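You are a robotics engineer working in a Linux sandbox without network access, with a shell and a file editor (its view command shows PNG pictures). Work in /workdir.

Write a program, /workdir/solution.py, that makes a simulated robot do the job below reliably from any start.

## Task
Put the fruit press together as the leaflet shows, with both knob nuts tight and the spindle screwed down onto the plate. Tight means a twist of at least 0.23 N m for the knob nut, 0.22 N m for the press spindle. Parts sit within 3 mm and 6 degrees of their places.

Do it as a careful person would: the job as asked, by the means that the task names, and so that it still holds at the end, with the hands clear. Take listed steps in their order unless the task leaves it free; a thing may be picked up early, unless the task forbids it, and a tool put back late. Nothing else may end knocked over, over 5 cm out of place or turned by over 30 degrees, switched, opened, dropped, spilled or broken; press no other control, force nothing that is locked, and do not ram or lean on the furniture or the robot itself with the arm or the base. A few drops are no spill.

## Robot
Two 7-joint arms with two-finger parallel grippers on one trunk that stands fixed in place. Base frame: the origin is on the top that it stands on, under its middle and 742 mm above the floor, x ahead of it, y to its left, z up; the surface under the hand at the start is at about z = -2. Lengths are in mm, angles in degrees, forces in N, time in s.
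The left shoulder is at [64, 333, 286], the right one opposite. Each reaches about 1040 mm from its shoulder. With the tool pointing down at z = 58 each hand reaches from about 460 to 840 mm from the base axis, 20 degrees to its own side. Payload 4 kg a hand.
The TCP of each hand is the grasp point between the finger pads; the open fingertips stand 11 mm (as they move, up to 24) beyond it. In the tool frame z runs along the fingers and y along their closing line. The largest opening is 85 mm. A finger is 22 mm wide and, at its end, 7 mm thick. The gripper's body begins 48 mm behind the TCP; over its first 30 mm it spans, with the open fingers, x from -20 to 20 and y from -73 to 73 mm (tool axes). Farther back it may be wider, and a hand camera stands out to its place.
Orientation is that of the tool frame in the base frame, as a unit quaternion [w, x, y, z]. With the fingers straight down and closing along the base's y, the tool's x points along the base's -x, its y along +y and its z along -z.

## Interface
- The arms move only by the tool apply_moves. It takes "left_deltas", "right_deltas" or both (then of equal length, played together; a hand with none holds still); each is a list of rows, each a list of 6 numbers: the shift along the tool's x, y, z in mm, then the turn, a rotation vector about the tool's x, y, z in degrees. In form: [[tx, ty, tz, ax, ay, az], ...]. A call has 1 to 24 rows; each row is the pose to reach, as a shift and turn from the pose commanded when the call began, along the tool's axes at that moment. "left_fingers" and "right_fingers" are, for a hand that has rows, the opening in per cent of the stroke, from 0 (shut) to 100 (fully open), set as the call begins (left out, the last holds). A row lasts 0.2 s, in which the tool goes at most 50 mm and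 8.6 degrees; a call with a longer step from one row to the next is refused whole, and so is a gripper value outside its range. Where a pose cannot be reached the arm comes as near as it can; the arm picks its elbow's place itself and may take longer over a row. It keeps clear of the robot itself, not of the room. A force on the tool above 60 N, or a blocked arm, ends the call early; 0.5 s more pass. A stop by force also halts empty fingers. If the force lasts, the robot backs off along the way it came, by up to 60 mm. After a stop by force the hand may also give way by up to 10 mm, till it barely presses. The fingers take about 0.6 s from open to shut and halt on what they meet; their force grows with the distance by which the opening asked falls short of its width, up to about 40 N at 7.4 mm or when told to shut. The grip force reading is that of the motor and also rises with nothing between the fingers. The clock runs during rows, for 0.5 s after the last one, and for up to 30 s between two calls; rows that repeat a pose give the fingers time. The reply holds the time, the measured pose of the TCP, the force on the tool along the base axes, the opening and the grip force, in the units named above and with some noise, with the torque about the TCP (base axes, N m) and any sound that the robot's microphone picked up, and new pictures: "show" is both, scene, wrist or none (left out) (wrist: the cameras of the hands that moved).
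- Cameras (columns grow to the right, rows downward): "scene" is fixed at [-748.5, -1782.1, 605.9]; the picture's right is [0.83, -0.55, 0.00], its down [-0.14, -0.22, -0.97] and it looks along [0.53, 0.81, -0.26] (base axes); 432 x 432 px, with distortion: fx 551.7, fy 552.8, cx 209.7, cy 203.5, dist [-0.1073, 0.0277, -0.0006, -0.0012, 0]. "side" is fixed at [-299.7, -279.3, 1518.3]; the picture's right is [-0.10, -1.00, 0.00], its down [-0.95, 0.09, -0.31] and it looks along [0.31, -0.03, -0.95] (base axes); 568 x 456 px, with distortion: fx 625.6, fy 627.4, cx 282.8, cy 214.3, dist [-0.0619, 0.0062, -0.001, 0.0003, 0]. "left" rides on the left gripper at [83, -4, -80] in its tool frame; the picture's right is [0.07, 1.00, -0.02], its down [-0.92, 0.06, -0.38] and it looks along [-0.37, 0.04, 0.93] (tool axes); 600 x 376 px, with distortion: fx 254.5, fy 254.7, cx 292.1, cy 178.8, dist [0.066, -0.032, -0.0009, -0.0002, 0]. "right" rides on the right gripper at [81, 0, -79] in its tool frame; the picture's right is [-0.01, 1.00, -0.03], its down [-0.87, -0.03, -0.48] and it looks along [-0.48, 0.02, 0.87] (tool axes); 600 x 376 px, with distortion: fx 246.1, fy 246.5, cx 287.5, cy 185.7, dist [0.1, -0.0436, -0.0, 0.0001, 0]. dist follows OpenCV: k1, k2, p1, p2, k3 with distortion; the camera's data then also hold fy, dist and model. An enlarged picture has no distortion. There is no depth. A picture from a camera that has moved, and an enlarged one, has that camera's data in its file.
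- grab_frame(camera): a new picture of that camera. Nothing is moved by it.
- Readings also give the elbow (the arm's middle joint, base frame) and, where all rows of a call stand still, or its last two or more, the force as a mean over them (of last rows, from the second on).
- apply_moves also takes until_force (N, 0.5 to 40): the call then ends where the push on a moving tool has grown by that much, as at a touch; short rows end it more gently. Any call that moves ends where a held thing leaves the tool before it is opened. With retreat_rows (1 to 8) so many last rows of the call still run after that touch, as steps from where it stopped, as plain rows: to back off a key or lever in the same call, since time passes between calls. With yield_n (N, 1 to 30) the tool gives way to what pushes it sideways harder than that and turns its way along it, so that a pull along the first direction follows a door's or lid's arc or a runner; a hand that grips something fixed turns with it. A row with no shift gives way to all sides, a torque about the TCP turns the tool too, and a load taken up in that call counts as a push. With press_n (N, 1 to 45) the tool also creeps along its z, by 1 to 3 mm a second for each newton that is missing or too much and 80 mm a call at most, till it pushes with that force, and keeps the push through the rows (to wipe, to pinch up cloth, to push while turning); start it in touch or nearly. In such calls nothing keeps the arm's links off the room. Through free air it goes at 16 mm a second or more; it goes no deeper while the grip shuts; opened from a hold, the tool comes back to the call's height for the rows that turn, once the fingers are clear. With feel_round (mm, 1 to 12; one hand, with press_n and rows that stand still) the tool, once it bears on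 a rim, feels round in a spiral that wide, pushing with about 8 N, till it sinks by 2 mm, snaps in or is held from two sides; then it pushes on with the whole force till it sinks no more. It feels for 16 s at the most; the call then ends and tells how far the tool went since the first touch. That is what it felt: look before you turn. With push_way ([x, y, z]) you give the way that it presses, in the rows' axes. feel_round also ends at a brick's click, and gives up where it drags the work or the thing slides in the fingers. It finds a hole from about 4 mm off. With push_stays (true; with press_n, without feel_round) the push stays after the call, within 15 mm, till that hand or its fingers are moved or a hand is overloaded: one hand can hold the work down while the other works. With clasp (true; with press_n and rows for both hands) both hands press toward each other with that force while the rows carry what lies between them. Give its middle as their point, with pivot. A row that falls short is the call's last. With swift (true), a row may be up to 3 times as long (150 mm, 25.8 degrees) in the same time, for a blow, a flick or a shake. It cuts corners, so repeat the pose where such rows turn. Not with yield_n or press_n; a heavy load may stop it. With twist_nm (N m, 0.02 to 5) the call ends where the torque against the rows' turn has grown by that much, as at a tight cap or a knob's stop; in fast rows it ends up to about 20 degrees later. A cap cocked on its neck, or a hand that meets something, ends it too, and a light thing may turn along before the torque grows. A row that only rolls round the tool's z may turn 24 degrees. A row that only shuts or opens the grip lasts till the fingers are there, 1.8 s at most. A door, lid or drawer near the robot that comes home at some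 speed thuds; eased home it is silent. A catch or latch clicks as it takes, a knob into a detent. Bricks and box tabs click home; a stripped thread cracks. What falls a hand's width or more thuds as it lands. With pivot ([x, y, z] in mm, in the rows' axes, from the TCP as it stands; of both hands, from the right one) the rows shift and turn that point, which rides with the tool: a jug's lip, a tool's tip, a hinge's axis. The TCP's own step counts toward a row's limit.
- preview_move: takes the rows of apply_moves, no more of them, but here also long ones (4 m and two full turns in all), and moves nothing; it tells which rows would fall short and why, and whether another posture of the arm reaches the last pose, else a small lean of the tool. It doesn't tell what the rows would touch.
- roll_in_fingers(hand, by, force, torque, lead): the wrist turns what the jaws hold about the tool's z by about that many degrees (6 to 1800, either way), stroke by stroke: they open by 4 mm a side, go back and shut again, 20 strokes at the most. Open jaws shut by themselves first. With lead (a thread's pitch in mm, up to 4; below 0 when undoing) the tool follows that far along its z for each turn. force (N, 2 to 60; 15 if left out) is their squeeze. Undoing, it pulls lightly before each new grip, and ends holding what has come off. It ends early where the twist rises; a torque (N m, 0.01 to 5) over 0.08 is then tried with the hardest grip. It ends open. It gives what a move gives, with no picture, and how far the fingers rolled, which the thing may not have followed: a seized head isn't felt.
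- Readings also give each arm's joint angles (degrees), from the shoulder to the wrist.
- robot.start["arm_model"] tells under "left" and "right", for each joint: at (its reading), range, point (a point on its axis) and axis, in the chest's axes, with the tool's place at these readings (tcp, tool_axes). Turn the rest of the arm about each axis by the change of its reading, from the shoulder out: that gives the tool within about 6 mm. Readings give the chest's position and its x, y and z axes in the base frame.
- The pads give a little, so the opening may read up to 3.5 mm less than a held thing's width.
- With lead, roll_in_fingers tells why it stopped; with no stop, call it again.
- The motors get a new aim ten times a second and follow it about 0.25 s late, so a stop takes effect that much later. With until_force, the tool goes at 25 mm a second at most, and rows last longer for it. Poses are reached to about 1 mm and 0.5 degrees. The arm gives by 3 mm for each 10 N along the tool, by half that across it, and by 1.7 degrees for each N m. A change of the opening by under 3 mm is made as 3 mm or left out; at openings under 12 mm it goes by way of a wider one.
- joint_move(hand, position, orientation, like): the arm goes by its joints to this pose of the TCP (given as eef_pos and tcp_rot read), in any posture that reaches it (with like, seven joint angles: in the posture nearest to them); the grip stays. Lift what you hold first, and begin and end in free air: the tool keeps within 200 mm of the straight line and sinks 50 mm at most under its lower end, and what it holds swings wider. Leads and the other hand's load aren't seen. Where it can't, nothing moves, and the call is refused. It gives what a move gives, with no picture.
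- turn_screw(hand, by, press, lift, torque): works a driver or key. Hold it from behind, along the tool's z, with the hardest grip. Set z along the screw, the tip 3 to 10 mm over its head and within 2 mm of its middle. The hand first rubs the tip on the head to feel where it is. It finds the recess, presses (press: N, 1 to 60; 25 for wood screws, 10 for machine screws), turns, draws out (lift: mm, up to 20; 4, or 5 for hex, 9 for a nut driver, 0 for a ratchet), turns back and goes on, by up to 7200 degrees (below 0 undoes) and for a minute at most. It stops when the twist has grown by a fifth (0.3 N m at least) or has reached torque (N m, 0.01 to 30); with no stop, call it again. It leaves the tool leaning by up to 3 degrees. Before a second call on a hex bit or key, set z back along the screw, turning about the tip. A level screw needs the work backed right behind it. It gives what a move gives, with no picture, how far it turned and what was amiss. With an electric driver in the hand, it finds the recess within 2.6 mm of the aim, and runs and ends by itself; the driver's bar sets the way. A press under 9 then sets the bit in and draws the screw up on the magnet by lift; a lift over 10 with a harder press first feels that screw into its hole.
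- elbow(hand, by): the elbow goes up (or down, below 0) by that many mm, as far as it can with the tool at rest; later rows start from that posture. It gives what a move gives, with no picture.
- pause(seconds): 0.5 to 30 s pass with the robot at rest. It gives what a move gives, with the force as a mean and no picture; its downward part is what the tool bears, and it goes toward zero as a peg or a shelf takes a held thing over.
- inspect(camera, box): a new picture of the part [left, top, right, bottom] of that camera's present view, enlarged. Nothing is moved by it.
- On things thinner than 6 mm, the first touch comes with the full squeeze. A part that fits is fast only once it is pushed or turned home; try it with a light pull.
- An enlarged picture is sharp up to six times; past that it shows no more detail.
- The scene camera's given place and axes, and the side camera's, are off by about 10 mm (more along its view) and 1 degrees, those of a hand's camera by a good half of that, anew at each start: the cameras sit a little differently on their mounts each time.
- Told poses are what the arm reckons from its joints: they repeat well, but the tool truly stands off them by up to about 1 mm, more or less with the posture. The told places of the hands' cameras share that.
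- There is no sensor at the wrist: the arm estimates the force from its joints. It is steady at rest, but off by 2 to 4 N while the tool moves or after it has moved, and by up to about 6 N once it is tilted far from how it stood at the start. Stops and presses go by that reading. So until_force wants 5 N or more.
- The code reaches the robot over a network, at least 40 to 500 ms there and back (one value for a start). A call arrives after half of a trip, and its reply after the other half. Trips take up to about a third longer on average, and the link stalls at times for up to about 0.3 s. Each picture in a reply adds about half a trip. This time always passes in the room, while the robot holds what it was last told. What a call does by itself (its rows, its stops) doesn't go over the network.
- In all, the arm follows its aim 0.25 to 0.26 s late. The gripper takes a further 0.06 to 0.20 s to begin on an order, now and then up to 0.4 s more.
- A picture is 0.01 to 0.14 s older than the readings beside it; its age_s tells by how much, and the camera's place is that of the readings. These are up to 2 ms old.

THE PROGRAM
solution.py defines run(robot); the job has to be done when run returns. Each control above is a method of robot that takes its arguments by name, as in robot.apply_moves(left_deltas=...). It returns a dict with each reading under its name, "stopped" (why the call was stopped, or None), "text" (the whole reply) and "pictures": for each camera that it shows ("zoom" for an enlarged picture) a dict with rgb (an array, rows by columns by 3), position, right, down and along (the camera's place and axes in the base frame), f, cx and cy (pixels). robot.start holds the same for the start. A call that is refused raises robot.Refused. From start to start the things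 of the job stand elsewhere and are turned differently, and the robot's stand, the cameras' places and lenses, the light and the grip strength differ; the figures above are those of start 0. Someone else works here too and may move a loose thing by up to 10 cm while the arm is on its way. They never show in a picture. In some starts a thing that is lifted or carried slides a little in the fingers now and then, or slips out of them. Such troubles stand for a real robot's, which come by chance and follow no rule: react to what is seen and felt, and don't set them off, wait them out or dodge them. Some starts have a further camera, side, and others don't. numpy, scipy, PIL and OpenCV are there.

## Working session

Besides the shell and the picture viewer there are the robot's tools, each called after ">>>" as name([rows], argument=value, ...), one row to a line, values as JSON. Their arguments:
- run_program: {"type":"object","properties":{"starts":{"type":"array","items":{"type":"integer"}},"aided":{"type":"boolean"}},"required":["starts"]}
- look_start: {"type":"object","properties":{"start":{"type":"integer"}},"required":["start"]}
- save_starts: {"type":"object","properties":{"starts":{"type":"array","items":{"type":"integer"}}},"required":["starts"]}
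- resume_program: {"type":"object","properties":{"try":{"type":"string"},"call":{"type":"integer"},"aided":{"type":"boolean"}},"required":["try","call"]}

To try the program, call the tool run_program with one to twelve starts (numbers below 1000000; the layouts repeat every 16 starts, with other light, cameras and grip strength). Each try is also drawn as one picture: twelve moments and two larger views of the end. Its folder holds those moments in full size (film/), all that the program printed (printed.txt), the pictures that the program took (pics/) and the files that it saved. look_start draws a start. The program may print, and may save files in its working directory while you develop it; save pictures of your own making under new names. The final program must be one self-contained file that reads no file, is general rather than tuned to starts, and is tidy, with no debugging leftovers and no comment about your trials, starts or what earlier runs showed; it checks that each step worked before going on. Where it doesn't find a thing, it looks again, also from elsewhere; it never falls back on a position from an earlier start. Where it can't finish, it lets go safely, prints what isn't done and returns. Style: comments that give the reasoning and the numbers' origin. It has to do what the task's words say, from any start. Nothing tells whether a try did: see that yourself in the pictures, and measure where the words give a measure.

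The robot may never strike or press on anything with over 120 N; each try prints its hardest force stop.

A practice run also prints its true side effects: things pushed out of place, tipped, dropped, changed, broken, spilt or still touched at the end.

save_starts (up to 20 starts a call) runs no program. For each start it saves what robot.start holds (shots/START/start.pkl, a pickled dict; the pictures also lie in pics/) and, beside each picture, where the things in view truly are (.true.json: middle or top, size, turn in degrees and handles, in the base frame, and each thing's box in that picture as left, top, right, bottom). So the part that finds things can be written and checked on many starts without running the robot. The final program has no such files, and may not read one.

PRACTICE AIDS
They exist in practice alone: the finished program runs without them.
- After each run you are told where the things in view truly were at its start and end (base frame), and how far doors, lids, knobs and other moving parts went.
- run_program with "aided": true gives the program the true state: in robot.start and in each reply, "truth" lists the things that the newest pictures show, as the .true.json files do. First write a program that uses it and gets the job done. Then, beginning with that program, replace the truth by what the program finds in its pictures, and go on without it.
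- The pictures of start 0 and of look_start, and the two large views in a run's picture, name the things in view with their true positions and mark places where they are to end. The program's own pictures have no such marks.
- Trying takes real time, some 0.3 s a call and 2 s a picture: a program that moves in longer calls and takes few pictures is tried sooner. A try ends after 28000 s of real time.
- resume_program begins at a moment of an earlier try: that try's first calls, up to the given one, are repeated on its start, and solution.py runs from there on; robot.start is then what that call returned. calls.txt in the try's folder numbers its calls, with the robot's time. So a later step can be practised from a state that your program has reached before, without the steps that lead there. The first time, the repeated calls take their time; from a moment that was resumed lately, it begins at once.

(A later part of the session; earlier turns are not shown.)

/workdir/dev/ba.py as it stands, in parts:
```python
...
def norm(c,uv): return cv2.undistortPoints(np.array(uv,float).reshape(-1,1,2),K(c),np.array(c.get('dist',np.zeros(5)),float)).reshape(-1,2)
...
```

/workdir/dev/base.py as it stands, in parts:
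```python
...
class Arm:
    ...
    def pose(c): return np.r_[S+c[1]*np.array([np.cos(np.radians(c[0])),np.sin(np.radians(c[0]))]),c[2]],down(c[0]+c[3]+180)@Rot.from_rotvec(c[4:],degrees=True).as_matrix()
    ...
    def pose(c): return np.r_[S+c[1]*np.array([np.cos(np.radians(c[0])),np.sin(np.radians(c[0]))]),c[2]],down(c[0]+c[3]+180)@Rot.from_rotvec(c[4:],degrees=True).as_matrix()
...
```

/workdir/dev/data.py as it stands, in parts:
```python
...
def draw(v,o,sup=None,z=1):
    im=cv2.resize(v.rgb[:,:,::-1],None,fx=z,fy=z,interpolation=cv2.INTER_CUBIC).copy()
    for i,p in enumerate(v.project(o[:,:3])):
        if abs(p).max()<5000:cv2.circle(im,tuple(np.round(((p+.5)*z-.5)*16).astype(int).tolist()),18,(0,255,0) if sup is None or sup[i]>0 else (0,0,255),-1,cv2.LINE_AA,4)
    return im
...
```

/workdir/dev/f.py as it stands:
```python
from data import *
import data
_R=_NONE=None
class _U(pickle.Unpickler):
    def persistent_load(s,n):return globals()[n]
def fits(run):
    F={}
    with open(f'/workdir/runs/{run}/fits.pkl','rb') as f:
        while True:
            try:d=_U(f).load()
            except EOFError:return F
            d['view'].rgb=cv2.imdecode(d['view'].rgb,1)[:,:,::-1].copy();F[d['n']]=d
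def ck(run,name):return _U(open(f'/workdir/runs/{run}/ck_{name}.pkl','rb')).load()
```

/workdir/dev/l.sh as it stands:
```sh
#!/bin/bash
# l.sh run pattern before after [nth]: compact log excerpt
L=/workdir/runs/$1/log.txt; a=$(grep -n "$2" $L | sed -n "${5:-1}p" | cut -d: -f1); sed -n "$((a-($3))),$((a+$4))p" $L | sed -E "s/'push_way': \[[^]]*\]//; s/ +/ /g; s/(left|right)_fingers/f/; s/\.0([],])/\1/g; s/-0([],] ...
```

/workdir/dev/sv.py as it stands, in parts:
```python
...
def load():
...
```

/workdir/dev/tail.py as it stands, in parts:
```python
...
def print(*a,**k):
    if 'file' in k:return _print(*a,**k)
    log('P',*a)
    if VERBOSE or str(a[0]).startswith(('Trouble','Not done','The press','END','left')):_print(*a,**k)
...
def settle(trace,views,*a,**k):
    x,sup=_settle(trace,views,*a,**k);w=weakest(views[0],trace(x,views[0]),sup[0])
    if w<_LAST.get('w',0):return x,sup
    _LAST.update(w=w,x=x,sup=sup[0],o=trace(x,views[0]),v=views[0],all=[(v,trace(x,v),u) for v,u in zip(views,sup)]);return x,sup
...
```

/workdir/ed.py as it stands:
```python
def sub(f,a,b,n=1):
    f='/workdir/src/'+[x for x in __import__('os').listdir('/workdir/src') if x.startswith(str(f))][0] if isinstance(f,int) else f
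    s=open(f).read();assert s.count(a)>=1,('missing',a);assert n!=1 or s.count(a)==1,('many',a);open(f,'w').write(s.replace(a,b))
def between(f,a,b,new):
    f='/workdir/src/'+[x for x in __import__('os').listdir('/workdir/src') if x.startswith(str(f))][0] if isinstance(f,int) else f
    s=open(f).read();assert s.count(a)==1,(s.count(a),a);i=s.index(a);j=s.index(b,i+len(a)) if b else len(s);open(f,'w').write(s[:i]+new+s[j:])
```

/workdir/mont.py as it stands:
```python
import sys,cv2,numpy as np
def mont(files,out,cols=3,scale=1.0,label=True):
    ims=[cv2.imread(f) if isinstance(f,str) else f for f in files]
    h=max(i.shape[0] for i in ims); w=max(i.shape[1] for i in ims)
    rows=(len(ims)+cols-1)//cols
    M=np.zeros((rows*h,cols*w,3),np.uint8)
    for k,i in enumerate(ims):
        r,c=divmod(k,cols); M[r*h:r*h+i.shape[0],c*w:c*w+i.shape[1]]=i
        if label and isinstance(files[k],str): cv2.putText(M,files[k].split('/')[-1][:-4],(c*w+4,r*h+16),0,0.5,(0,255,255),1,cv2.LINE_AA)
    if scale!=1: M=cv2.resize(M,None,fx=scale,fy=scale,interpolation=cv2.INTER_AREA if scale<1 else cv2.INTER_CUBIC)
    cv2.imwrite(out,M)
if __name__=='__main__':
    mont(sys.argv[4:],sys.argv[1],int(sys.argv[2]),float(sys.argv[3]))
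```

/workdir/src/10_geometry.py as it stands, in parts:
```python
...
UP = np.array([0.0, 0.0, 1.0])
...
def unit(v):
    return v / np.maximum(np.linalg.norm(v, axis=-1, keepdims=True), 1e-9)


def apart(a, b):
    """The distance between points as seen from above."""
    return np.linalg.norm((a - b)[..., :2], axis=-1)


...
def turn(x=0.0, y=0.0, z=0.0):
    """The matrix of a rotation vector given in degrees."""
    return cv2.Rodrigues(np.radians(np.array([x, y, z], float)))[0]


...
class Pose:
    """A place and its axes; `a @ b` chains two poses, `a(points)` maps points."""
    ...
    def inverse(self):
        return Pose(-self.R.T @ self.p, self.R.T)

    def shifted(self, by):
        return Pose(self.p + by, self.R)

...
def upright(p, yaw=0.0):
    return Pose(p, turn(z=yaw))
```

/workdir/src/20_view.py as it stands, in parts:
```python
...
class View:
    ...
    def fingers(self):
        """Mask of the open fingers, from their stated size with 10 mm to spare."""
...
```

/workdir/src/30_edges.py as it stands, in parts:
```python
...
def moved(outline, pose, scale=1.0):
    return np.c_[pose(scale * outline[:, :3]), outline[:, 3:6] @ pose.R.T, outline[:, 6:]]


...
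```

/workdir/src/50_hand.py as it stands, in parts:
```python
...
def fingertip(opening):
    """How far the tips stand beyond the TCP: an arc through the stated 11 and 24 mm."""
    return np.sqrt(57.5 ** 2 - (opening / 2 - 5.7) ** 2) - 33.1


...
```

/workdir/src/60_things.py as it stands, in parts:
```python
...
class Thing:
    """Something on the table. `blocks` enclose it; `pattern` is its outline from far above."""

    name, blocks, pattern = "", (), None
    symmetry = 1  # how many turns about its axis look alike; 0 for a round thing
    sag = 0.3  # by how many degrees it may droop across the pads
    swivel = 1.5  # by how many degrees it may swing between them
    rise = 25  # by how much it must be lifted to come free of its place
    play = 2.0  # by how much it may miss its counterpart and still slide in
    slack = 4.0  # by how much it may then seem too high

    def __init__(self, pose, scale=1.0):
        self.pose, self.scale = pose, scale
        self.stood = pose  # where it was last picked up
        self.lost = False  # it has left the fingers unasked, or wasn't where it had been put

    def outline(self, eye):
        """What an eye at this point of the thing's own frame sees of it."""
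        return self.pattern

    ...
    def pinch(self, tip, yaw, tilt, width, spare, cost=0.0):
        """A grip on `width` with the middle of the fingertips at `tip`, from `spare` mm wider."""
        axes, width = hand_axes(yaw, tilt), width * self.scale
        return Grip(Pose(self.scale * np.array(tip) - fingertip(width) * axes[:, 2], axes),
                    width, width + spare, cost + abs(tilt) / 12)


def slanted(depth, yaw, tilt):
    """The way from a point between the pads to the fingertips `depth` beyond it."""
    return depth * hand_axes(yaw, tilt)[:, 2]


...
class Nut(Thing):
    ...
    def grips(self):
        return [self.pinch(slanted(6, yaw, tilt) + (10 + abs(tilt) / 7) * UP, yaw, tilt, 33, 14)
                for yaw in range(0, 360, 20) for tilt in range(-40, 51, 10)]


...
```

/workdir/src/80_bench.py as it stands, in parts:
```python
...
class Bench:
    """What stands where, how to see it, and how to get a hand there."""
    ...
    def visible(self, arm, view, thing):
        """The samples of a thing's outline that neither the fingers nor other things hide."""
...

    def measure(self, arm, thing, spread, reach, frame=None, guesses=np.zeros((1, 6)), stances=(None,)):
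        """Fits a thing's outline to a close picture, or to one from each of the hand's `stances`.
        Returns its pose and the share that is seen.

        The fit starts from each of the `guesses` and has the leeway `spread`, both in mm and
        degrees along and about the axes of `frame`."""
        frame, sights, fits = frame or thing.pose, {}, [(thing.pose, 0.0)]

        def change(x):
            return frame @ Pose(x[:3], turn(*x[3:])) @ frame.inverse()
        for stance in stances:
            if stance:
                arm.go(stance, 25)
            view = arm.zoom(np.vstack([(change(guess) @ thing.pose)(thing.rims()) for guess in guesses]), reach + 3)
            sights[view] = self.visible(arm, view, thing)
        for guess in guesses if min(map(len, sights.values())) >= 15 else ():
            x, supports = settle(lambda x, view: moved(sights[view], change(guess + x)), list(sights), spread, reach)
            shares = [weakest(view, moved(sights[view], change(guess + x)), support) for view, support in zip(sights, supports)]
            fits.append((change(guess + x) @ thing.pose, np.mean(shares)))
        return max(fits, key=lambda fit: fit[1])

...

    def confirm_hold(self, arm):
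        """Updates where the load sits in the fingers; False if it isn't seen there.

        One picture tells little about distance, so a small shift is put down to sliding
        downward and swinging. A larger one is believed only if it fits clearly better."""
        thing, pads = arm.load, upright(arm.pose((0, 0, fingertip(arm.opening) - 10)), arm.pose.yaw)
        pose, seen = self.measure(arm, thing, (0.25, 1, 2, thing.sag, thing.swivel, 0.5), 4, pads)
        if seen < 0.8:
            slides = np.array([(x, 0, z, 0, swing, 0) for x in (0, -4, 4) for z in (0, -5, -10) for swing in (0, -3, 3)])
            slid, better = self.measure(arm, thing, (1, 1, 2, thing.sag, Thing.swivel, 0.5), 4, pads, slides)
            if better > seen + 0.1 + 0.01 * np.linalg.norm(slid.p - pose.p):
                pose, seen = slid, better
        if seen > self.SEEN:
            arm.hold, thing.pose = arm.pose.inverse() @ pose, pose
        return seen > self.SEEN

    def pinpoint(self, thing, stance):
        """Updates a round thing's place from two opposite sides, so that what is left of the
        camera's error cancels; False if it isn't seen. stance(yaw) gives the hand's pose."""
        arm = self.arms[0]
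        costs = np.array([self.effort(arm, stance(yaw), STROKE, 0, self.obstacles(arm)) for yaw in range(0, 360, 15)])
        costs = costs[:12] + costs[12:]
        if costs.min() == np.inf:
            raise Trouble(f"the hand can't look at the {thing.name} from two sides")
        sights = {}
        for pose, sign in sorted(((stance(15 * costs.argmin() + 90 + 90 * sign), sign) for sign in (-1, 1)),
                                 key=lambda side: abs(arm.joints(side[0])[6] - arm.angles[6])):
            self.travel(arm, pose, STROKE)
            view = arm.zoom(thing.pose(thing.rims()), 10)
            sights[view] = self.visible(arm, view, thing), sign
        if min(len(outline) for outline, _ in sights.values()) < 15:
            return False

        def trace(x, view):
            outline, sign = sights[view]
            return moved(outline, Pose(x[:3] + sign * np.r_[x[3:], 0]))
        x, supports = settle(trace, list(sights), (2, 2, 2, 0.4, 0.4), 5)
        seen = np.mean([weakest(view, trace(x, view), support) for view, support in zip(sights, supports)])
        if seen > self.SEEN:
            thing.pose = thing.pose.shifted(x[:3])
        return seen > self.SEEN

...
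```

```bash
cd /workdir && sed -n '66,145p' src/30_edges.py; python3 mont.py v/a.png 3 1 runs/057_start4/f147.jpg runs/057_start4/f148.jpg runs/057_start4/f151.jpg
```

```text
def moved(outline, pose, scale=1.0):
    return np.c_[pose(scale * outline[:, :3]), outline[:, 3:6] @ pose.R.T, outline[:, 6:]]


def edges_near(view, outline, reach):
    """Searches `reach` mm to both sides of each sample for colour steps that suit its cue.

    Gives the samples' pixels, their outward normals in mm per pixel, and the offsets (mm)
    and strengths (0 to 1) of the best steps."""
    pixels = view.project(outline[:, :3])
    along = unit(view.project(outline[:, :3] + 0.1 * outline[:, 3:6]) - pixels)
    out = np.c_[-along[:, 1], along[:, 0]]
    per_mm = view.f[0] / np.maximum((outline[:, :3] - view.eye.p) @ view.eye.R[:, 2], 30)
    spacing = np.maximum(0.5, reach * per_mm / 24)
    across = spacing[:, None, None] * np.arange(-28, 29)[:, None] * out[:, None]
    strip = pixels[:, None, None] + np.array([-2.4, -1.2, 0, 1.2, 2.4])[:, None, None] * along[:, None, None]
    profile = view.colours((strip + across[:, None]).reshape(len(pixels), -1, 2))
    profile = cv2.GaussianBlur(profile.reshape(len(pixels), 5, -1, 3).mean(1), (7, 1), 1.3)
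    drop = profile[:, :-4] - profile[:, 4:]
    cue = outline[:, None, 6:]
    step = np.where(cue.any(-1), (drop * cue).sum(-1), 0.7 * np.linalg.norm(drop, axis=-1))
    before, here, after = step[:, :-2], step[:, 1:-1], step[:, 2:]
    place = np.arange(-25, 26) + 0.5 * (before - after) / np.minimum(before - 2 * here + after, -1e-6)
    # Steps under 3 grey levels are grain; from about 20 on, one is as good as another.
    height = np.where((here > before) & (here >= after), np.maximum(here - 3, 0), 0)
    height *= view.contains(pixels, 4)[:, None]
    best = np.argsort(-height, axis=1)[:, :4]
    height, place = np.take_along_axis(height, best, 1), np.take_along_axis(place, best, 1)
    strength = height / (0.5 * height + 0.5 * height[:, :1] + 6)
    return pixels, out / per_mm[:, None], np.clip(place, -26, 26) * (spacing / per_mm)[:, None], strength


def settle(trace, views, spread, reach, fine=0.3):
    """Finds the x for which the outlines trace(x, view) lie on the edges of all views.

    `spread` is how far each entry of x may be from zero. The tolerance shrinks from `reach`
    to `fine` mm, so that the outline as a whole decides which edges are its own. Returns x
    and, for each view, the support (0 to 1) of each sample, NaN where it is out of sight."""
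    spread = np.array(spread, float)
    x = np.zeros(len(spread))
    for width in (reach, max(reach / 3, 4 * fine)):
        slopes, offsets, strengths, seen = [], [], [], []
        for view in views:
            pixels, out, offset, strength = edges_near(view, trace(x, view), width)
            slopes.append(np.stack([100 * ((view.project(trace(x + nudge, view)[:, :3]) - pixels) * out).sum(1)
                                    for nudge in np.diag(spread / 100)], 1))
            offsets.append(offset)
            strengths.append(strength)
            seen.append(view.contains(pixels, 4))
        slope, offset, strength = np.vstack(slopes), np.vstack(offsets), np.vstack(strengths)
        so_far, change = x / np.maximum(spread, 1e-9), np.zeros(len(x))
        for tolerance in np.r_[np.geomspace(width / 2, fine, 16), [fine] * 4]:
            miss = offset - (slope @ change)[:, None]
            pull = strength * np.exp(-0.5 * (miss / tolerance) ** 2)
            share = pull / (pull.sum(1, keepdims=True) + 0.3)
            # Neighbouring samples err alike, so five of them count as one against the spread.
            weighted = slope.T / (5 * tolerance ** 2)
            change += np.linalg.solve((weighted * share.sum(1)) @ slope + np.eye(len(x)),
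                                      weighted @ (share * miss).sum(1) - so_far - change)
        x = x + change * spread
    support = np.where(np.concatenate(seen), (strength * (np.abs(miss) < 2 * fine)).max(1) > 0.3, np.nan)
    return x, np.split(support, np.cumsum([len(s) for s in seen])[:-1])


def weakest(view, outline, support):
    """The share of an outline that is supported, in the direction where it is least.

    A plain mean would be content with a long part that has slid along its length."""
    along = unit(view.project(outline[:, :3] + 0.1 * outline[:, 3:6]) - view.project(outline[:, :3]))
    weights = (along @ np.array([heading(a)[:2] for a in range(0, 180, 15)]).T) ** 2
    return float((np.nan_to_num(support) @ weights / (weights.sum(0) + 1)).min())
```

View /workdir/v/a.png

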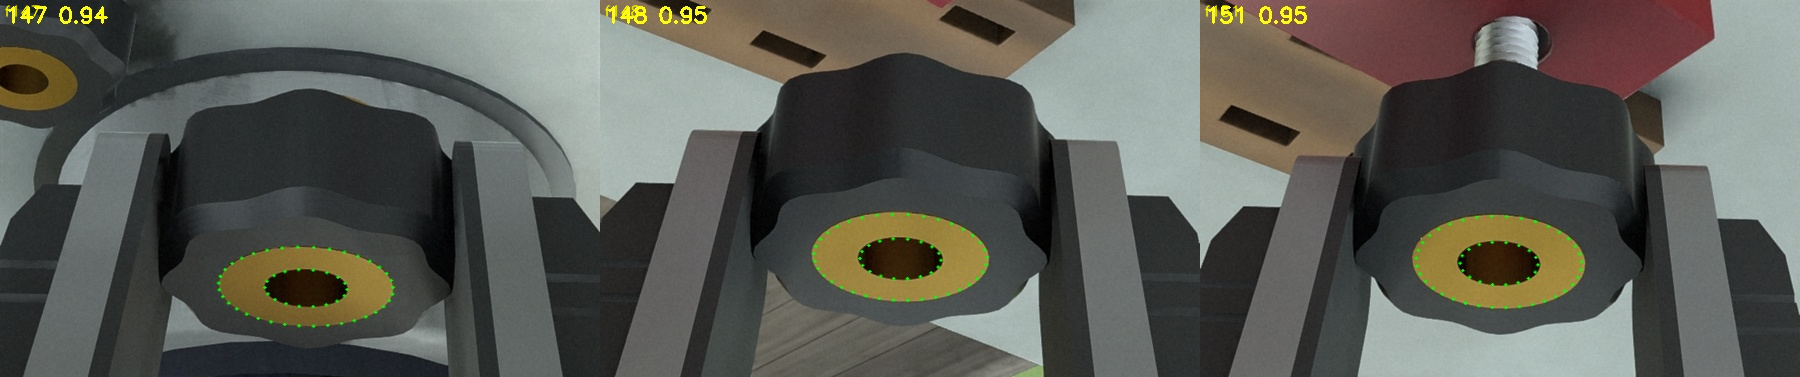

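```bash
cd /workdir/dev && cat > grab.py <<'E'
from f import *
from f import _U
import sys
def lite(run):
    with open(f'{run}/fits.pkl','rb') as f:
        while True:
            try:yield _U(f).load()
            except EOFError:return
def held(name,batches,every=False):
    for run in sorted(sum((glob.glob(f'/workdir/runs/{a}_start*') for a in batches),[])):
        for d in lite(run):
            th=d['thing']
            if th.name==name and (d['held'] or every) and not d.get('pin'):
                T=[t for t in d['truth'] if t['name']==name]
                if not T:continue
                d['mid']=np.array([{'stave':3.2,'stave ring':11}.get(th.name,0)*th.scale,0,th.height/2])
                d['t']=min(T,key=lambda t:np.linalg.norm(t['centre']-d['pose'](d['mid'])))
                if np.linalg.norm(d['t']['centre']-d['pose'](d['mid']))>15:continue
                d['view'].rgb=cv2.imdecode(d['view'].rgb,1)[:,:,::-1].copy();d['run']=run.split('/')[-1];yield d
class FA:pass
def bench(d):
    b=Bench.__new__(Bench);b.things=d['things'];a=FA();a.opening=d['opening'];a.zoom=lambda *x:d['view'];a.pose=d['view'].tool;a.load=d['thing'];return b,a
E
cat > n1.py <<'E'
from grab import *
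from itertools import groupby
name=sys.argv[1];fine=float(sys.argv[2])
for run,D in groupby(held(name,['051','057']),lambda d:d['run']):
    o=[]
    for d in D:
        b,a=bench(d);th=d['thing'];th.pose=d['pose'];v=d['view'];out=b.visible(a,v,th);fr=upright(th.pose(th.height*UP),a.pose.yaw)
        ch=lambda x:fr@Pose(x[:3],turn(*x[3:]))@fr.inverse()
        x,_=settle(lambda x,v:moved(out,ch(x)),[v],(6,6,6,2*(th.swivel>0),2*(th.swivel>0),2*(th.symmetry>0)),2,fine)
        e=d['t']['centre']-(ch(x)@th.pose)(d['mid']);o.append(e@unit(th.pose(d['mid'])-v.eye.p))
    print(run,np.round(o,1))
E
python3 n1.py "knob nut" 0.06
```

```text
051_start10 [ 0.4 -0.  -0.2  0.1 -0.3 -0.3]
051_start14 [ 0.3  0.5 -0.1  0.5 -0.8 -0.7 -0.1 -0.4 -0.5]
051_start2 [-0.6 -0.6 -0.3 -0.5 -0.1 -0.5]
051_start7 [ 0.1  0.4  0.5 -0.3 -0.2 -0.1]
057_start0 [ 0.   0.7 -0.6  0.2 -0.4  0.2]
057_start11 [-0.5  0.5  0.3 -1.9 -2.7 -3.6 -4.4 -7.2 -3.4 -0.2 -0.5 -0.2]
057_start13 [-0.6 -0.4 -0.2 -0.3 -0.7 -1.1]
057_start15 [ 0.  -0.5 -0.7 -0.4  0.2 -0.2]
057_start3 [-0.2  0.1 -0.4  0.3  0.4 -0. ]
057_start4 [ 0.1 -0.2 -0.7 -0.5 -0.3 -0.3 -0.5 -0.2 -0.5 -0.6 -0.4  0.1 -0.3  0.   0.  -0.  -0.8 -0.5 -0.9]
057_start5 [ 0.8  0.4 -0.4 -0.1 -0.6 -0.8]
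```

```bash
cd /workdir && dev/l.sh 057_start11 "STEP knob nut 1" -8 62 | grep -v "(2,\|(24,\|(6,\[[-0-9.]*,[-0-9.]*,-\?[0-2][.,]" | cut -c1-165; cd dev; for n in "press spindle" "pressing plate" "cross beam" "stave ring"; do echo $n; python3 n1.py "$n" 0.06 | cut -c10- | tr '\n' ' ' | sed 's/  */ /g'; echo; done
```

```text
[511] r (9,[6.2,0,37.3,0,0,0]) {until_force: 12} -> [169.2,275.6,20.9] F [-1,0.8,0] Tz 0.2 op 44.8 0.0 
[512] r (4,[0,0,0,0,0,0]) {f: 0.0} -> [169.2,275.7,21] F [-1.2,0.9,0.2] Tz 0.2 op 29.3 56.0 
[513] r (7,[-9.6,0,-54.2,0,0,0]) -> [169.5,275.3,76.7] F [-2.4,-1.4,1.1] Tz -0.21 op 29.3 55.8 
[514] fit 169 knob nut HELD 0.95 54 x [ 0.01 0.22 0.26 -0.01 0.4 -0. ] at [166.29 274.02 48.62] yaw -0.0 lean 0.4 TRUE-fit [1.7,0,1] tilt 0
[515] r (6,[-25.1,0,-142.3,0,0,0]) -> [169.1,274.9,220.5] F [0.5,0.6,-0.5] Tz 0.01 op 29.3 55.6 
[516] joint r -> [377.7,-149.8,234.1] F [-0.8,-0.7,0] Tz 0.07 op 29.3 55.9 
[518] fit 170 knob nut HELD 0.95 54 x [ 0.01 0.49 0.16 -0.01 0.15 -0. ] at [ 377.32 -152.73 206.26] yaw 69.5 lean 0.1 TRUE-fit [-0.3,0.7,0.4] tilt 1
[519] r (5,[3.5,0.5,20.9,0,0.2,0]) -> [377.8,-149.7,212.9] F [-1.7,1.1,1.9] Tz 0.21 op 29.3 55.8 
[520] fit 171 knob nut HELD 0.95 54 x [ 0.01 -0.32 0.16 -0. 0.08 0. ] at [ 377.64 -152.94 185.12] yaw 69.5 lean 0.2 TRUE-fit [-0.7,0.9,0.5] tilt 1
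[521] r (13,[0,0,0,0,0,0]) {press_n: 8,} -> [377.6,-150.4,207.4] F [-3.6,-5.4,7.6] Tz 0.08 op 29.3 55.5 
[522] r (23,[-5,0.2,0.9,30.4,0.3,177.4]) {press_n: 8,} -> [377.8,-155.6,206.7] F [-3.6,-2.9,6.9] Tz 0.07 op 29.3 55.5 
[523] r (6,[-1.4,0,-7.9,0,0,0]) -> [377.8,-155.5,206.7] F [0.4,-2.1,-9.5] Tz 0.08 op 29.3 55.4 
[524] r (4,[0,0,0,0,0,0]) {f: 52.6} -> [377.8,-155.6,206.7] F [0.1,-0.3,1.2] Tz 0.11 op 45.2 0.0 
[525] r (7,[-11.8,-0.2,-69,0,0,0]) -> [377.6,-155.7,282.3] F [0.2,0.8,1.3] Tz -0.13 op 45.2 0.1 
[526] joint r -> [377.5,-153.1,244.7] F [-0.6,0,1] Tz 0.08 op 45.2 0.0 
[528] fit 172 knob nut 0.96 54 x [0. 0. 0.96 0. 0. 0. ] at [ 377.66 -152.95 179.88] yaw 119.1 lean 0.0 TRUE-fit [-0.7,0,-0.2] tilt 0
[529] r (8,[0,0,37,0,0,0]) -> [377.6,-152.7,207.2] F [-0.5,-0.1,0.8] Tz 0.09 op 45.2 0.1 
[530] r (4,[0,0,0,0,0,0]) {f: 0.0} -> [377.6,-152.7,207.5] F [-1.4,0.1,-0.2] Tz 0.1 op 31.2 55.3 
[531] r (8,[0,0,0.6,0,0,180]) {twist_nm: 0.4} -> [377.8,-153.8,206.9] F [0.7,-4.7,0.6] Tz 0.08 op 31.2 55.2 
[532] r (4,[0,0,0,0,0,0]) {f: 52.6} -> [377.7,-153.8,206.8] F [0.3,-1.1,-0.1] Tz 0.04 op 44.8 0.0 
[533] r (8,[0,0,0,0,0,-180]) -> [378.2,-153.1,206.6] F [0,-0.7,3.4] Tz 0.01 op 44.8 0.1 
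[534] fit 173 knob nut 0.96 54 x [ 0. 0. -0.33 0. 0. 0. ] at [ 377.66 -152.95 178.94] yaw 119.1 lean 0.0 TRUE-fit [-0.7,0,-0.3] tilt 0
[536] r (4,[0,0,0,0,0,0]) {f: 0.0} -> [377.9,-152.7,206.7] F [0.3,-0.7,3.8] Tz 0.02 op 31.2 55.6 
[537] r (8,[0,0,0.6,0,0,180]) {twist_nm: 0.4} -> [377.3,-153.6,205.9] F [-4.2,-6.7,1] Tz 0.04 op 31.2 56.2 
[538] r (4,[0,0,0,0,0,0]) {f: 52.6} -> [377.3,-153.6,205.9] F [-0.8,-1.5,1.7] Tz -0.01 op 44.8 0.0 
[539] r (8,[0,0,0,0,0,-179.4]) -> [377.7,-153.6,205.7] F [-1.7,-0.2,0.9] Tz 0.01 op 44.8 0.0 
[540] fit 174 knob nut 0.96 54 x [0. 0. 0.07 0. 0. 0. ] at [ 377.66 -152.95 178.41] yaw 118.6 lean 0.0 TRUE-fit [-0.7,0,0.2] tilt 0
[542] r (4,[0,0,0,0,0,0]) {f: 0.0} -> [377.7,-153.1,205.8] F [-1.6,-0.1,0.8] Tz 0.01 op 31.2 55.4 
[543] r (8,[0,0,0.6,0,0,179.4]) {twist_nm: 0.4} -> [377.5,-153.6,205] F [-2.1,-4.8,1.3] Tz 0.08 op 31.2 55.6 
[544] r (4,[0,0,0,0,0,0]) {f: 52.6} -> [377.5,-153.6,205] F [-0.6,0.2,1] Tz 0.02 op 44.8 0.1 
[545] r (8,[0,0,0,0,0,-179.8]) -> [377.6,-153.1,205.3] F [-1.2,-0.3,0.8] Tz 0.09 op 44.8 0.1 
[546] fit 175 knob nut 0.96 54 x [0. 0. 0.31 0. 0. 0. ] at [ 377.66 -152.95 178.11] yaw 119.0 lean 0.0 TRUE-fit [-0.7,0,-0.5] tilt 0
[548] r (4,[0,0,0,0,0,0]) {f: 0.0} -> [377.9,-153.4,205.2] F [-1.3,1.2,1.5] Tz 0.05 op 31.2 56.0 
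[549] r (8,[0,0,0.6,0,0,179.8]) {twist_nm: 0.4} -> [377.5,-153.5,204.6] F [-1.2,-5.3,0.9] Tz 0.08 op 30.8 55.7 
[550] r (4,[0,0,0,0,0,0]) {f: 52.6} -> [377.4,-153.5,204.6] F [-3,-1.3,-0.1] Tz 0.03 op 44.8 0.0 
[551] r (8,[0,0,0,0,0,-179.6]) -> [377.8,-153.2,204.8] F [-2,-0.9,0.1] Tz -0.07 op 44.8 0.0 
[552] fit 176 knob nut 0.96 54 x [ 0. 0. -0.27 0. 0. 0. ] at [ 377.66 -152.95 177.24] yaw 118.7 lean 0.0 TRUE-fit [-0.7,0,0.4] tilt 0
[554] r (4,[0,0,0,0,0,0]) {f: 0.0} -> [377.7,-152.9,205] F [-1.1,1.1,1.5] Tz -0.12 op 30.8 55.9 
[555] r (8,[0,0,0.6,0,0,179.6]) {twist_nm: 0.4} -> [377.5,-153.5,204.4] F [-1.8,-4.8,1.6] Tz 0.06 op 30.8 55.6 
[556] r (4,[0,0,0,0,0,0]) {f: 52.6} -> [377.7,-152.4,204.3] F [1,-0.4,0.8] Tz -0.07 op 44.4 0.1 
[557] r (8,[0,0,0,0,0,-179.5]) -> [377.6,-153.4,203.8] F [-1.2,-0.8,1.2] Tz 0.0 op 44.4 0.1 
[558] fit 177 knob nut 0.96 54 x [0. 0. 0.14 0. 0. 0. ] at [ 377.66 -152.95 176.78] yaw 118.6 lean 0.0 TRUE-fit [-0.7,0,-0.1] tilt 0
[560] r (4,[0,0,0,0,0,0]) {f: 0.0} -> [378,-153.1,204] F [0.9,-0.2,1.3] Tz -0.04 op 30.8 56.2 
[561] r (8,[0,0,0.6,0,0,179.5]) {twist_nm: 0.4} -> [377.4,-153.3,203.3] F [0.2,-3.1,1.5] Tz 0.14 op 30.8 55.8 
[562] r (4,[0,0,0,0,0,0]) {f: 52.6} -> [377.7,-152.5,203.6] F [-1.5,-0.6,3] Tz 0.12 op 44.4 0.0 
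[563] r (8,[0,0,0,0,0,-180]) -> [378,-153.2,203.4] F [0.1,-0.6,0.7] Tz 0.06 op 44.4 0.0 
[564] fit 178 knob nut 0.96 54 x [0. 0. 0.15 0. 0. 0. ] at [ 377.66 -152.95 176.33] yaw 119.1 lean 0.0 TRUE-fit [-0.7,0,-0.7] tilt 0
press spindle
10 [ 0.2 0.3 -7.1 -0. ] 14 [0. 0.4 0.7] 2 [-1.1 -0.6 0.1] 7 [-0. -0.4 0. ] 0 [-0.5 0.5 0.6] 11 [-0.2 -0.3 -0. ] 13 [-0.8 -0.5 -1. ] 15 [-0.1 0.1 -0. ] 3 [-0.1 0.1 0.8] 4 [-0.3 -0. -0.1] 5 [-0.1 -0. -0.6] 
pressing plate
10 [ 0.6 -2.5 -0.8 -1.2 -2.1 -1.9 0.1 -0. ] 14 [ 0.7 -1. -1.3 -1.4 -1.8 -0.6 -1.4] 2 [ 0.4 0.4 -1.7 -2.4 -0.7 -0.5 -1. -2.3 -0.9 -1.7] 7 [-1.5 -3.1 -1.6 -2.2 -1.9 -1.8 -5.1 -5.7] 0 [-1.5 -1.5 -1.5 -1.4 -1.8 -1.7 0.3 1.3 -4.4 -4.4 -0.1 -2.4 -0.3 -0.9 -3.3 -3.8 -2.8 -4.6 -1.2 -1.5 -0.4 -1.5 -0.5 -6.7] 11 [-0.9 -1.2 -1.5 -1.5 -1.3 -2.1 0.6 1.1 -2.6 -3.4 -1.3 -1.8 -1. -0.8 0.9 1.1] 13 [-2.2 -2.6 -2.9 -3. -1.1 -3.5 -4.6 -5. -5. -4.6 -2. -3.2 -2.3 -2.2 -5.4 -5.9 0.4 0.6 -1. -0.9 -0.9 -2. 0.7 0.5] 15 [-0.4 -2.2 -3.1 -2.7 -3.4 -3.3 -2.6 -2.6 0.6 -1.7 -0.9 0.6 0.2 -0.9 -0. 0.6] 3 [ 1.3 1.1 -1.3 -1.2 -0.1 -1.2 -1.9 -1.4] 4 [ 0.9 -2.1 1.1 -2.2 -2.2 -2.3 -0. 1.2] 5 [ 0.8 0.8 -1.2 -1.5 -1.6 -1.6 -0.3 -1.3] 
cross beam
10 [-0.2 0. -0.1 0.4] 14 [ 0.4 -0.6 -0.5 -0.9 -1. ] 2 [-0.8 -1.5 -0.8 -0.7 -0.6] 7 [ 0.3 -1. -1. -0.5] 0 [ 0.3 0.3 -0.4 0.2] 11 [-0.6 -0.9 -1.2 -1.6 -1.2] 13 [-0.4 -0.2 -0.6 -0.7] 15 [-0.9 -0.2 -0.2 -0.4] 3 [-0.7 -0.2 -0.8 0.4] 4 [-0.1 -1.1 -0.4 -1.3 0.6 0. 0.2 -0.1] 5 [-0.6 -0.7 -0.6 -0.3] 
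stave ring
10 [-0.8 -0.3 -0.7 -0.4] 11 [-0.4 -0.3 -0.9 -1.2 -0.9 -0.1 -0.3 -0.5] 13 [-0.9 -0.4 -1.2 -0.9] 14 [ 0.3 0.5 -0.1 1.1] 15 [-0.3 -0.3 -0.2 -0.2] 2 [-0.9 -0.6 -0.8 -0.4] 7 [-1. -0.2 -0.7 -0.3] 0 [-0.9 -0.5 -0.7 -0.1] 11 [-0.3 -0.9 -0.8 -0.8 -1.2 -0.8 -0.8 -0.6] 13 [-0.2 -0.7 -1.1 -1.1] 15 [-0.3 0. -0.3 -0.7] 3 [-0.2 -0. -0.8 -0.2] 4 [ 0.3 0. -0.4 0.3] 5 [-1.3 -0.3 -0.9 -0.7] 
```

```bash
cd /workdir && grep -E "knob nut HELD|press_n.: 8|TAKE knob" runs/057_start11/log.txt | sed -n '1,22p' | sed -E "s/'push_way': \[[^]]*\]//; s/ +/ /g; s/ q3.*//" | cut -c1-160; N=$(grep "knob nut HELD" runs/057_start11/log.txt | sed -n '4p;6p;8p' | awk '{printf "runs/057_start11/f%03d.jpg ", $4}'); python3 mont.py v/a.png 3 1 $N
```

```text
[504 930s] TAKE knob nut [168. 274. -7.57] right cost 6.0 grip [ 2.94 1.07 28.36] yaw 20 tilt -10
[514 950s] fit 169 knob nut HELD 0.95 54 x [ 0.01 0.22 0.26 -0.01 0.4 -0. ] at [166.29 274.02 48.62] yaw -0.0 lean 0.4 TRUE-fit [1.7, -0.0, 1.0] tilt 0
[518 959s] fit 170 knob nut HELD 0.95 54 x [ 0.01 0.49 0.16 -0.01 0.15 -0. ] at [ 377.32 -152.73 206.26] yaw 69.5 lean 0.1 TRUE-fit [-0.3, 0.7, 0.4] tilt 1
[520 960s] fit 171 knob nut HELD 0.95 54 x [ 0.01 -0.32 0.16 -0. 0.08 0. ] at [ 377.64 -152.94 185.12] yaw 69.5 lean 0.2 TRUE-fit [-0.7, 0.9, 0.5] tilt 1
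[521 964s] apply r (13, [0.0, 0.0, 0.0, 0.0, 0.0, 0.0]) {'press_n': 8, } -> [377.6, -150.4, 207.4] F [-3.6, -5.4, 7.6] Tz 0.08 op 29.3 55.5
[522 969s] apply r (23, [-5.0, 0.2, 0.9, 30.4, 0.3, 177.4]) {'press_n': 8, } -> [377.8, -155.6, 206.7] F [-3.6, -2.9, 6.9] Tz 0.07 op 29.3 55.5
[621 1172s] TAKE knob nut [110. 402. -7.57] left cost 14.7 grip [ 5.79 10.02 28.41] yaw 60 tilt -40
[635 1205s] fit 187 knob nut HELD 0.54 54 x [-0.01 0.09 0.65 0.02 0.16 -0. ] at [109.35 401.52 48.22] yaw -0.0 lean 0.2 TRUE-fit [1.6, 1.5, 0.4] tilt 0
[636 1205s] fit 188 knob nut HELD 0.87 54 x [-0.07 0.1 0.45 0.01 -0.79 -0. ] at [108.99 400.92 48.14] yaw -0.0 lean 2.2 (27 guesses) TRUE-fit [1.9, 1.8, 0.5] ti
[641 1219s] fit 189 knob nut HELD 0.87 54 x [-0. -0.51 -0.21 0. -0.21 0.01] at [175.51 74.35 17.06] yaw -160.0 lean 0.2 TRUE-fit [-0.5, -2.4, 1.6] tilt 2
[643 1221s] fit 190 knob nut HELD 0.76 54 x [-0. 0.44 0.24 0.01 -0.09 -0.01] at [177.04 74.35 -3.11] yaw -160.0 lean 0.3 TRUE-fit [-1.1, -2.4, 1.7] tilt 2
[644 1221s] fit 191 knob nut HELD 0.89 54 x [-0.01 0.31 -0.2 0. -1.42 -0. ] at [177.73 78.82 -3.45] yaw -160.0 lean 1.4 (27 guesses) TRUE-fit [-1.7, -6.6, 2.1] 
[651 1232s] fit 192 knob nut HELD 0.87 54 x [-0. -0.27 -0.09 0. -0.15 0. ] at [176.12 74.27 -6.95] yaw -159.9 lean 0.2 TRUE-fit [-0.1, -2.3, 1.6] tilt 2
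[653 1236s] TAKE knob nut [176. 74. -7.57] right cost 4.5 grip [ 0. 0. 27.31] yaw -60 tilt 0
[667 1268s] fit 195 knob nut HELD 0.96 54 x [-0.01 0.12 0.76 -0. 0.1 -0. ] at [176.39 72.51 48.73] yaw -159.9 lean 0.2 TRUE-fit [-0.4, -0.5, 0.9] tilt 0
[671 1273s] fit 196 knob nut HELD 0.96 54 x [ 0.01 0.12 0.1 -0. 0.21 -0. ] at [345.55 35.43 206.13] yaw -170.0 lean 0.3 TRUE-fit [-1.5, 0.5, 0.5] tilt 0
[673 1275s] fit 197 knob nut HELD 0.96 54 x [ 0.02 -0.22 -0.45 0. 0.16 -0. ] at [345.73 35.35 184.88] yaw -170.0 lean 0.5 TRUE-fit [-0.7, 0.6, 0.7] tilt 0
[675 1280s] apply r (13, [0.0, 0.0, 0.0, 0.0, 0.0, 0.0]) {'press_n': 8, } -> [345.1, 35.8, 206.6] F [-3.5, -1.1, 8.1] Tz 0.27 op 30.8 54.0
[676 1286s] apply r (23, [-0.5, -0.2, -0.0, -1.1, 0.9, 180.0]) {'press_n': 8, } -> [345.4, 35.3, 205.8] F [-0.9, -3.2, 6.9] Tz 0.14 op 30.8 52.6
[814 1549s] apply r (18, [0.0, 0.0, 0.0, 0.0, 0.0, 0.0]) {'press_n': 8, } -> [361.6, -59.6, 267.1] F [-2.3, -5.9, 7.7] Tz 0.04 op 22.0 55.9
[815 1555s] apply r (23, [1.8, 0.3, -0.0, 1.0, 0.2, 180.0]) {'press_n': 8, } -> [361.3, -59.1, 263.4] F [-0.7, -7.1, 6.1] Tz 0.2 op 22.0 56.1
```

View /workdir/v/a.png

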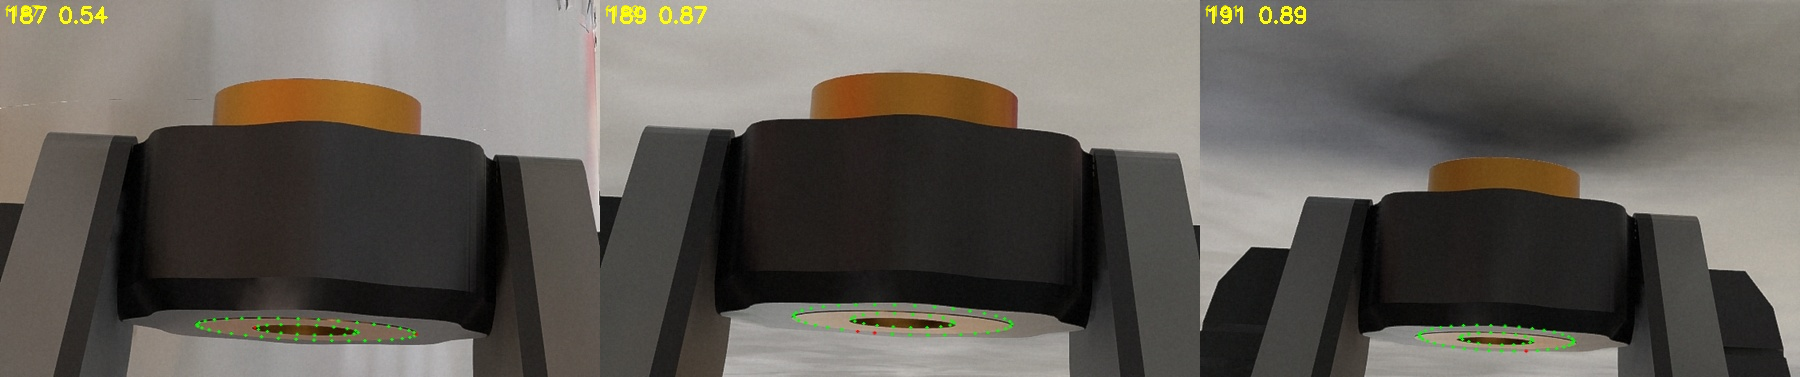

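```bash
cd /workdir/dev && cat > n2.py <<'E'
from grab import *
for name in sys.argv[1:]:
    E={}
    for i,d in enumerate(held(name,['051','057'])):
        if np.linalg.norm(d['t']['centre']-d['pose'](d['mid']))>1.6 or d['spread'][0]>0.5:continue
        if name=='stave' and i%8 or name=='pressing plate' and i%3:continue
        b,a=bench(d);th=d['thing'];X=a.pose.R[:,0]
        for k,s in {'0':0*X,'+x4':4*X,'-x4':-4*X,'+x2':2*X,'dn6':-6*UP,'dn3':-3*UP}.items():
            th.pose=d['pose'].shifted(-s);ok=b.confirm_hold(a);E.setdefault(k,[]).append(apart(th.pose.p,d['pose'].p))
    print(name,len(E['0']),' | '.join(f"{k} {np.percentile(v,[50,90,100]).round(1)}" for k,v in E.items()))
E
(python3 n2.py "knob nut" "press spindle" "cross beam" "iron hoop" > o1.txt &  python3 n2.py stave "stave ring" "pressing plate" > o2.txt; wait); cat o1.txt o2.txt
```

```text
knob nut 56 0 [0. 0. 0.] | +x4 [4.2 4.3 4.8] | -x4 [4.3 4.4 4.4] | +x2 [2.1 2.1 2.2] | dn6 [0.1 4.3 4.6] | dn3 [0.  0.  0.1]
press spindle 31 0 [0.  0.1 0.2] | +x4 [0.6 3.1 5. ] | -x4 [0.6 2.6 3.7] | +x2 [1.  1.4 2.3] | dn6 [0.1 0.2 5.9] | dn3 [0.  0.1 0.2]
cross beam 48 0 [0.  0.1 0.1] | +x4 [0.2 3.5 3.6] | -x4 [0.3 3.5 3.7] | +x2 [1.7 1.8 1.9] | dn6 [0.1 0.1 1.8] | dn3 [0.  0.1 0.2]
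iron hoop 52 0 [0.  0.1 0.8] | +x4 [0.2 0.4 1.8] | -x4 [0.1 0.2 0.8] | +x2 [0.2 0.4 2. ] | dn6 [0.3 0.8 1.3] | dn3 [0.1 0.3 1.1]
stave 44 0 [0.  0.1 0.7] | +x4 [0.4 1.3 3.5] | -x4 [0.2 1.3 2.5] | +x2 [0.5 0.7 2.1] | dn6 [0.3 1.  3.2] | dn3 [0.1 0.2 0.6]
stave ring 62 0 [0.  0.1 0.1] | +x4 [0.  0.1 0.2] | -x4 [0.  0.1 0.2] | +x2 [0.3 0.7 0.8] | dn6 [0.  0.1 0.1] | dn3 [0.  0.1 0.1]
pressing plate 19 0 [0.1 0.2 1.5] | +x4 [1.7 3.4 4. ] | -x4 [2.2 3.1 3.6] | +x2 [1.1 1.9 2.6] | dn6 [0.3 1.7 3.7] | dn3 [0.1 0.2 1.8]
```

```bash
cd /workdir && python3 - <<'E'
from ed import *
sub(80,'guesses=np.zeros((1, 6)), stances=(None,)):','guesses=np.zeros((1, 6)), stances=(None,), fine=0.3):')
sub(80,'list(sights), spread, reach)\n            shares','list(sights), spread, reach, fine)\n            shares')
between(80,'    def confirm_hold(self, arm):','    def pinpoint(','''    def confirm_hold(self, arm):
        """Updates where the load sits in the fingers.

        One picture tells little about distance, so a small shift is put down to sliding
        downward and swinging. A larger one is believed only if it fits clearly better, and
        then the distance has to be taken from the load's size in the picture after all."""
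        thing, pads = arm.load, upright(arm.pose((0, 0, fingertip(arm.opening) - 10)), arm.pose.yaw)
        pose, seen = self.measure(arm, thing, (0.25, 1, 2, thing.sag, thing.swivel, 0.5), 4, pads)
        if seen < 0.8:
            slides = np.array([(x, 0, z, 0, swing, 0) for x in (0, -4, 4) for z in (0, -5, -10) for swing in (0, -3, 3)])
            slid, better = self.measure(arm, thing, (1, 1, 2, thing.sag, Thing.swivel, 0.5), 4, pads, slides)
            if better > seen + 0.1 + 0.01 * np.linalg.norm(slid.p - pose.p):
                pose, seen = slid, better
        if seen > self.SEEN:
            shift, thing.pose = (pose @ thing.pose.inverse())(pads.p) - pads.p, pose
            if np.linalg.norm(shift) > 1:
                thing.pose, _ = self.measure(arm, thing, (4, 1, 4, thing.sag, thing.swivel, 0.5), 2, pads, fine=thing.exact)
            arm.hold = arm.pose.inverse() @ thing.pose

''')
sub(60,'    slack = 4.0  # by how much it may then seem too high\n','    slack = 4.0  # by how much it may then seem too high\n    exact = 0.06  # how closely its outline matches its edges in a close picture\n')
E
cd dev; sed -i 's/^for name in sys.argv\[1:\]:/Thing.exact=float(os.environ.get("EX",0.06))\nfor name in sys.argv[1:]:/' n2.py
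(python3 n2.py "knob nut" "press spindle" "cross beam" "iron hoop" "stave ring" > o1.txt &  (python3 n2.py stave "pressing plate"; EX=0.2 python3 n2.py stave "pressing plate" "iron hoop") > o2.txt; wait); cat o1.txt o2.txt
```

```text
knob nut 56 0 [0. 0. 0.] | +x4 [0.5 0.9 1.8] | -x4 [0.6 1.2 1.5] | +x2 [0.4 0.8 1.7] | dn6 [0.4 0.8 2. ] | dn3 [0.4 0.9 1.7]
press spindle 31 0 [0.  0.1 0.2] | +x4 [0.5 2.4 4.9] | -x4 [0.5 1.  2.5] | +x2 [0.7 1.3 2.2] | dn6 [0.2 0.6 5.7] | dn3 [0.2 0.5 0.6]
cross beam 48 0 [0.  0.1 0.1] | +x4 [0.2 0.4 0.7] | -x4 [0.1 0.4 0.7] | +x2 [0.2 0.4 0.7] | dn6 [0.2 0.4 0.7] | dn3 [0.2 0.4 0.7]
iron hoop 52 0 [0.  0.1 1.3] | +x4 [0.1 0.3 2.2] | -x4 [0.1 0.2 1.3] | +x2 [0.2 0.4 2.1] | dn6 [0.1 0.7 1.2] | dn3 [0.1 0.2 1.1]
stave ring 62 0 [0.  0.1 0.1] | +x4 [0.1 0.1 0.2] | -x4 [0.1 0.1 0.2] | +x2 [0.1 0.1 0.2] | dn6 [0.1 0.1 0.2] | dn3 [0.1 0.1 0.2]
stave 44 0 [0.  0.1 0.7] | +x4 [0.2 0.8 1.8] | -x4 [0.3 0.9 2. ] | +x2 [0.2 0.5 1.3] | dn6 [0.3 0.9 3.1] | dn3 [0.2 0.6 1.8]
pressing plate 19 0 [0.1 0.2 1.8] | +x4 [0.5 1.5 3.5] | -x4 [0.4 1.7 2. ] | +x2 [0.4 1.3 1.9] | dn6 [0.4 1.2 1.6] | dn3 [0.3 0.8 1.3]
stave 44 0 [0.  0.1 0.7] | +x4 [0.2 0.6 1.6] | -x4 [0.2 0.5 1.6] | +x2 [0.2 0.5 1.1] | dn6 [0.2 0.7 3.1] | dn3 [0.2 0.4 1.4]
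pressing plate 19 0 [0.1 0.2 1.9] | +x4 [0.5 1.5 3.7] | -x4 [0.4 1.1 3.1] | +x2 [0.5 1.4 1.9] | dn6 [0.4 1.2 1.7] | dn3 [0.3 0.9 1.8]
iron hoop 52 0 [0.  0.1 1.2] | +x4 [0.1 0.2 1.8] | -x4 [0.  0.1 1.2] | +x2 [0.2 0.4 2.4] | dn6 [0.  0.5 1.2] | dn3 [0.  0.2 1.1]
```

```bash
cd /workdir && python3 - <<'E'
from ed import *
sub(60,'    exact = 0.06  # how closely its outline matches its edges in a close picture\n','')
sub(80,'fine=thing.exact)','fine=0.08)')
sub(60,'''        return [self.pinch(slanted(6, yaw, tilt) + (10 + abs(tilt) / 7) * UP, yaw, tilt, 33, 14)
''','''        """A lowered camera sees the brass ring almost edge on, so that is a last resort."""
        return [self.pinch(slanted(6, yaw, tilt) + (10 + abs(tilt) / 7) * UP, yaw, tilt, 33, 14, min(tilt, 0) ** 2 / 250)
''')
E
cd dev; cat > n3.py <<'E'
from grab import *
I=[]
for i,d in enumerate(held('press spindle',['051','057'])):
    b,a=bench(d);th=d['thing'];X=a.pose.R[:,0];E=[]
    for k,s in {'+x4':4*X,'-x4':-4*X,'+x2':2*X,'dn6':-6*UP}.items():
        th.pose=d['pose'].shifted(-s);b.confirm_hold(a);E.append((apart(th.pose.p,d['pose'].p),th.pose))
    if max(e for e,_ in E)>2:
        print(d['run'],d['n'],round(180-a.pose.lean),round(d['seen'],2),np.round([e for e,_ in E],1))
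        th.pose=max(E,key=lambda e:e[0])[1];f=f'/workdir/v/s{len(I)}.png';cv2.imwrite(f,draw(d['view'],b.visible(a,d['view'],th)));I.append(f)
os.system('python3 ../mont.py ../v/a.png 3 1 '+' '.join(I[:6]))
E
python3 n3.py
```

```text
051_start10 241 0 0.64 [1.5 7.2 0.6 7.6]
057_start13 205 16 0.86 [2.6 0.3 2.2 4.7]
057_start13 206 16 0.87 [2.4 0.2 1.7 5.3]
057_start13 207 16 0.87 [2.5 0.2 1.6 5.7]
057_start5 217 0 0.85 [5.  2.5 0.4 0.1]
```

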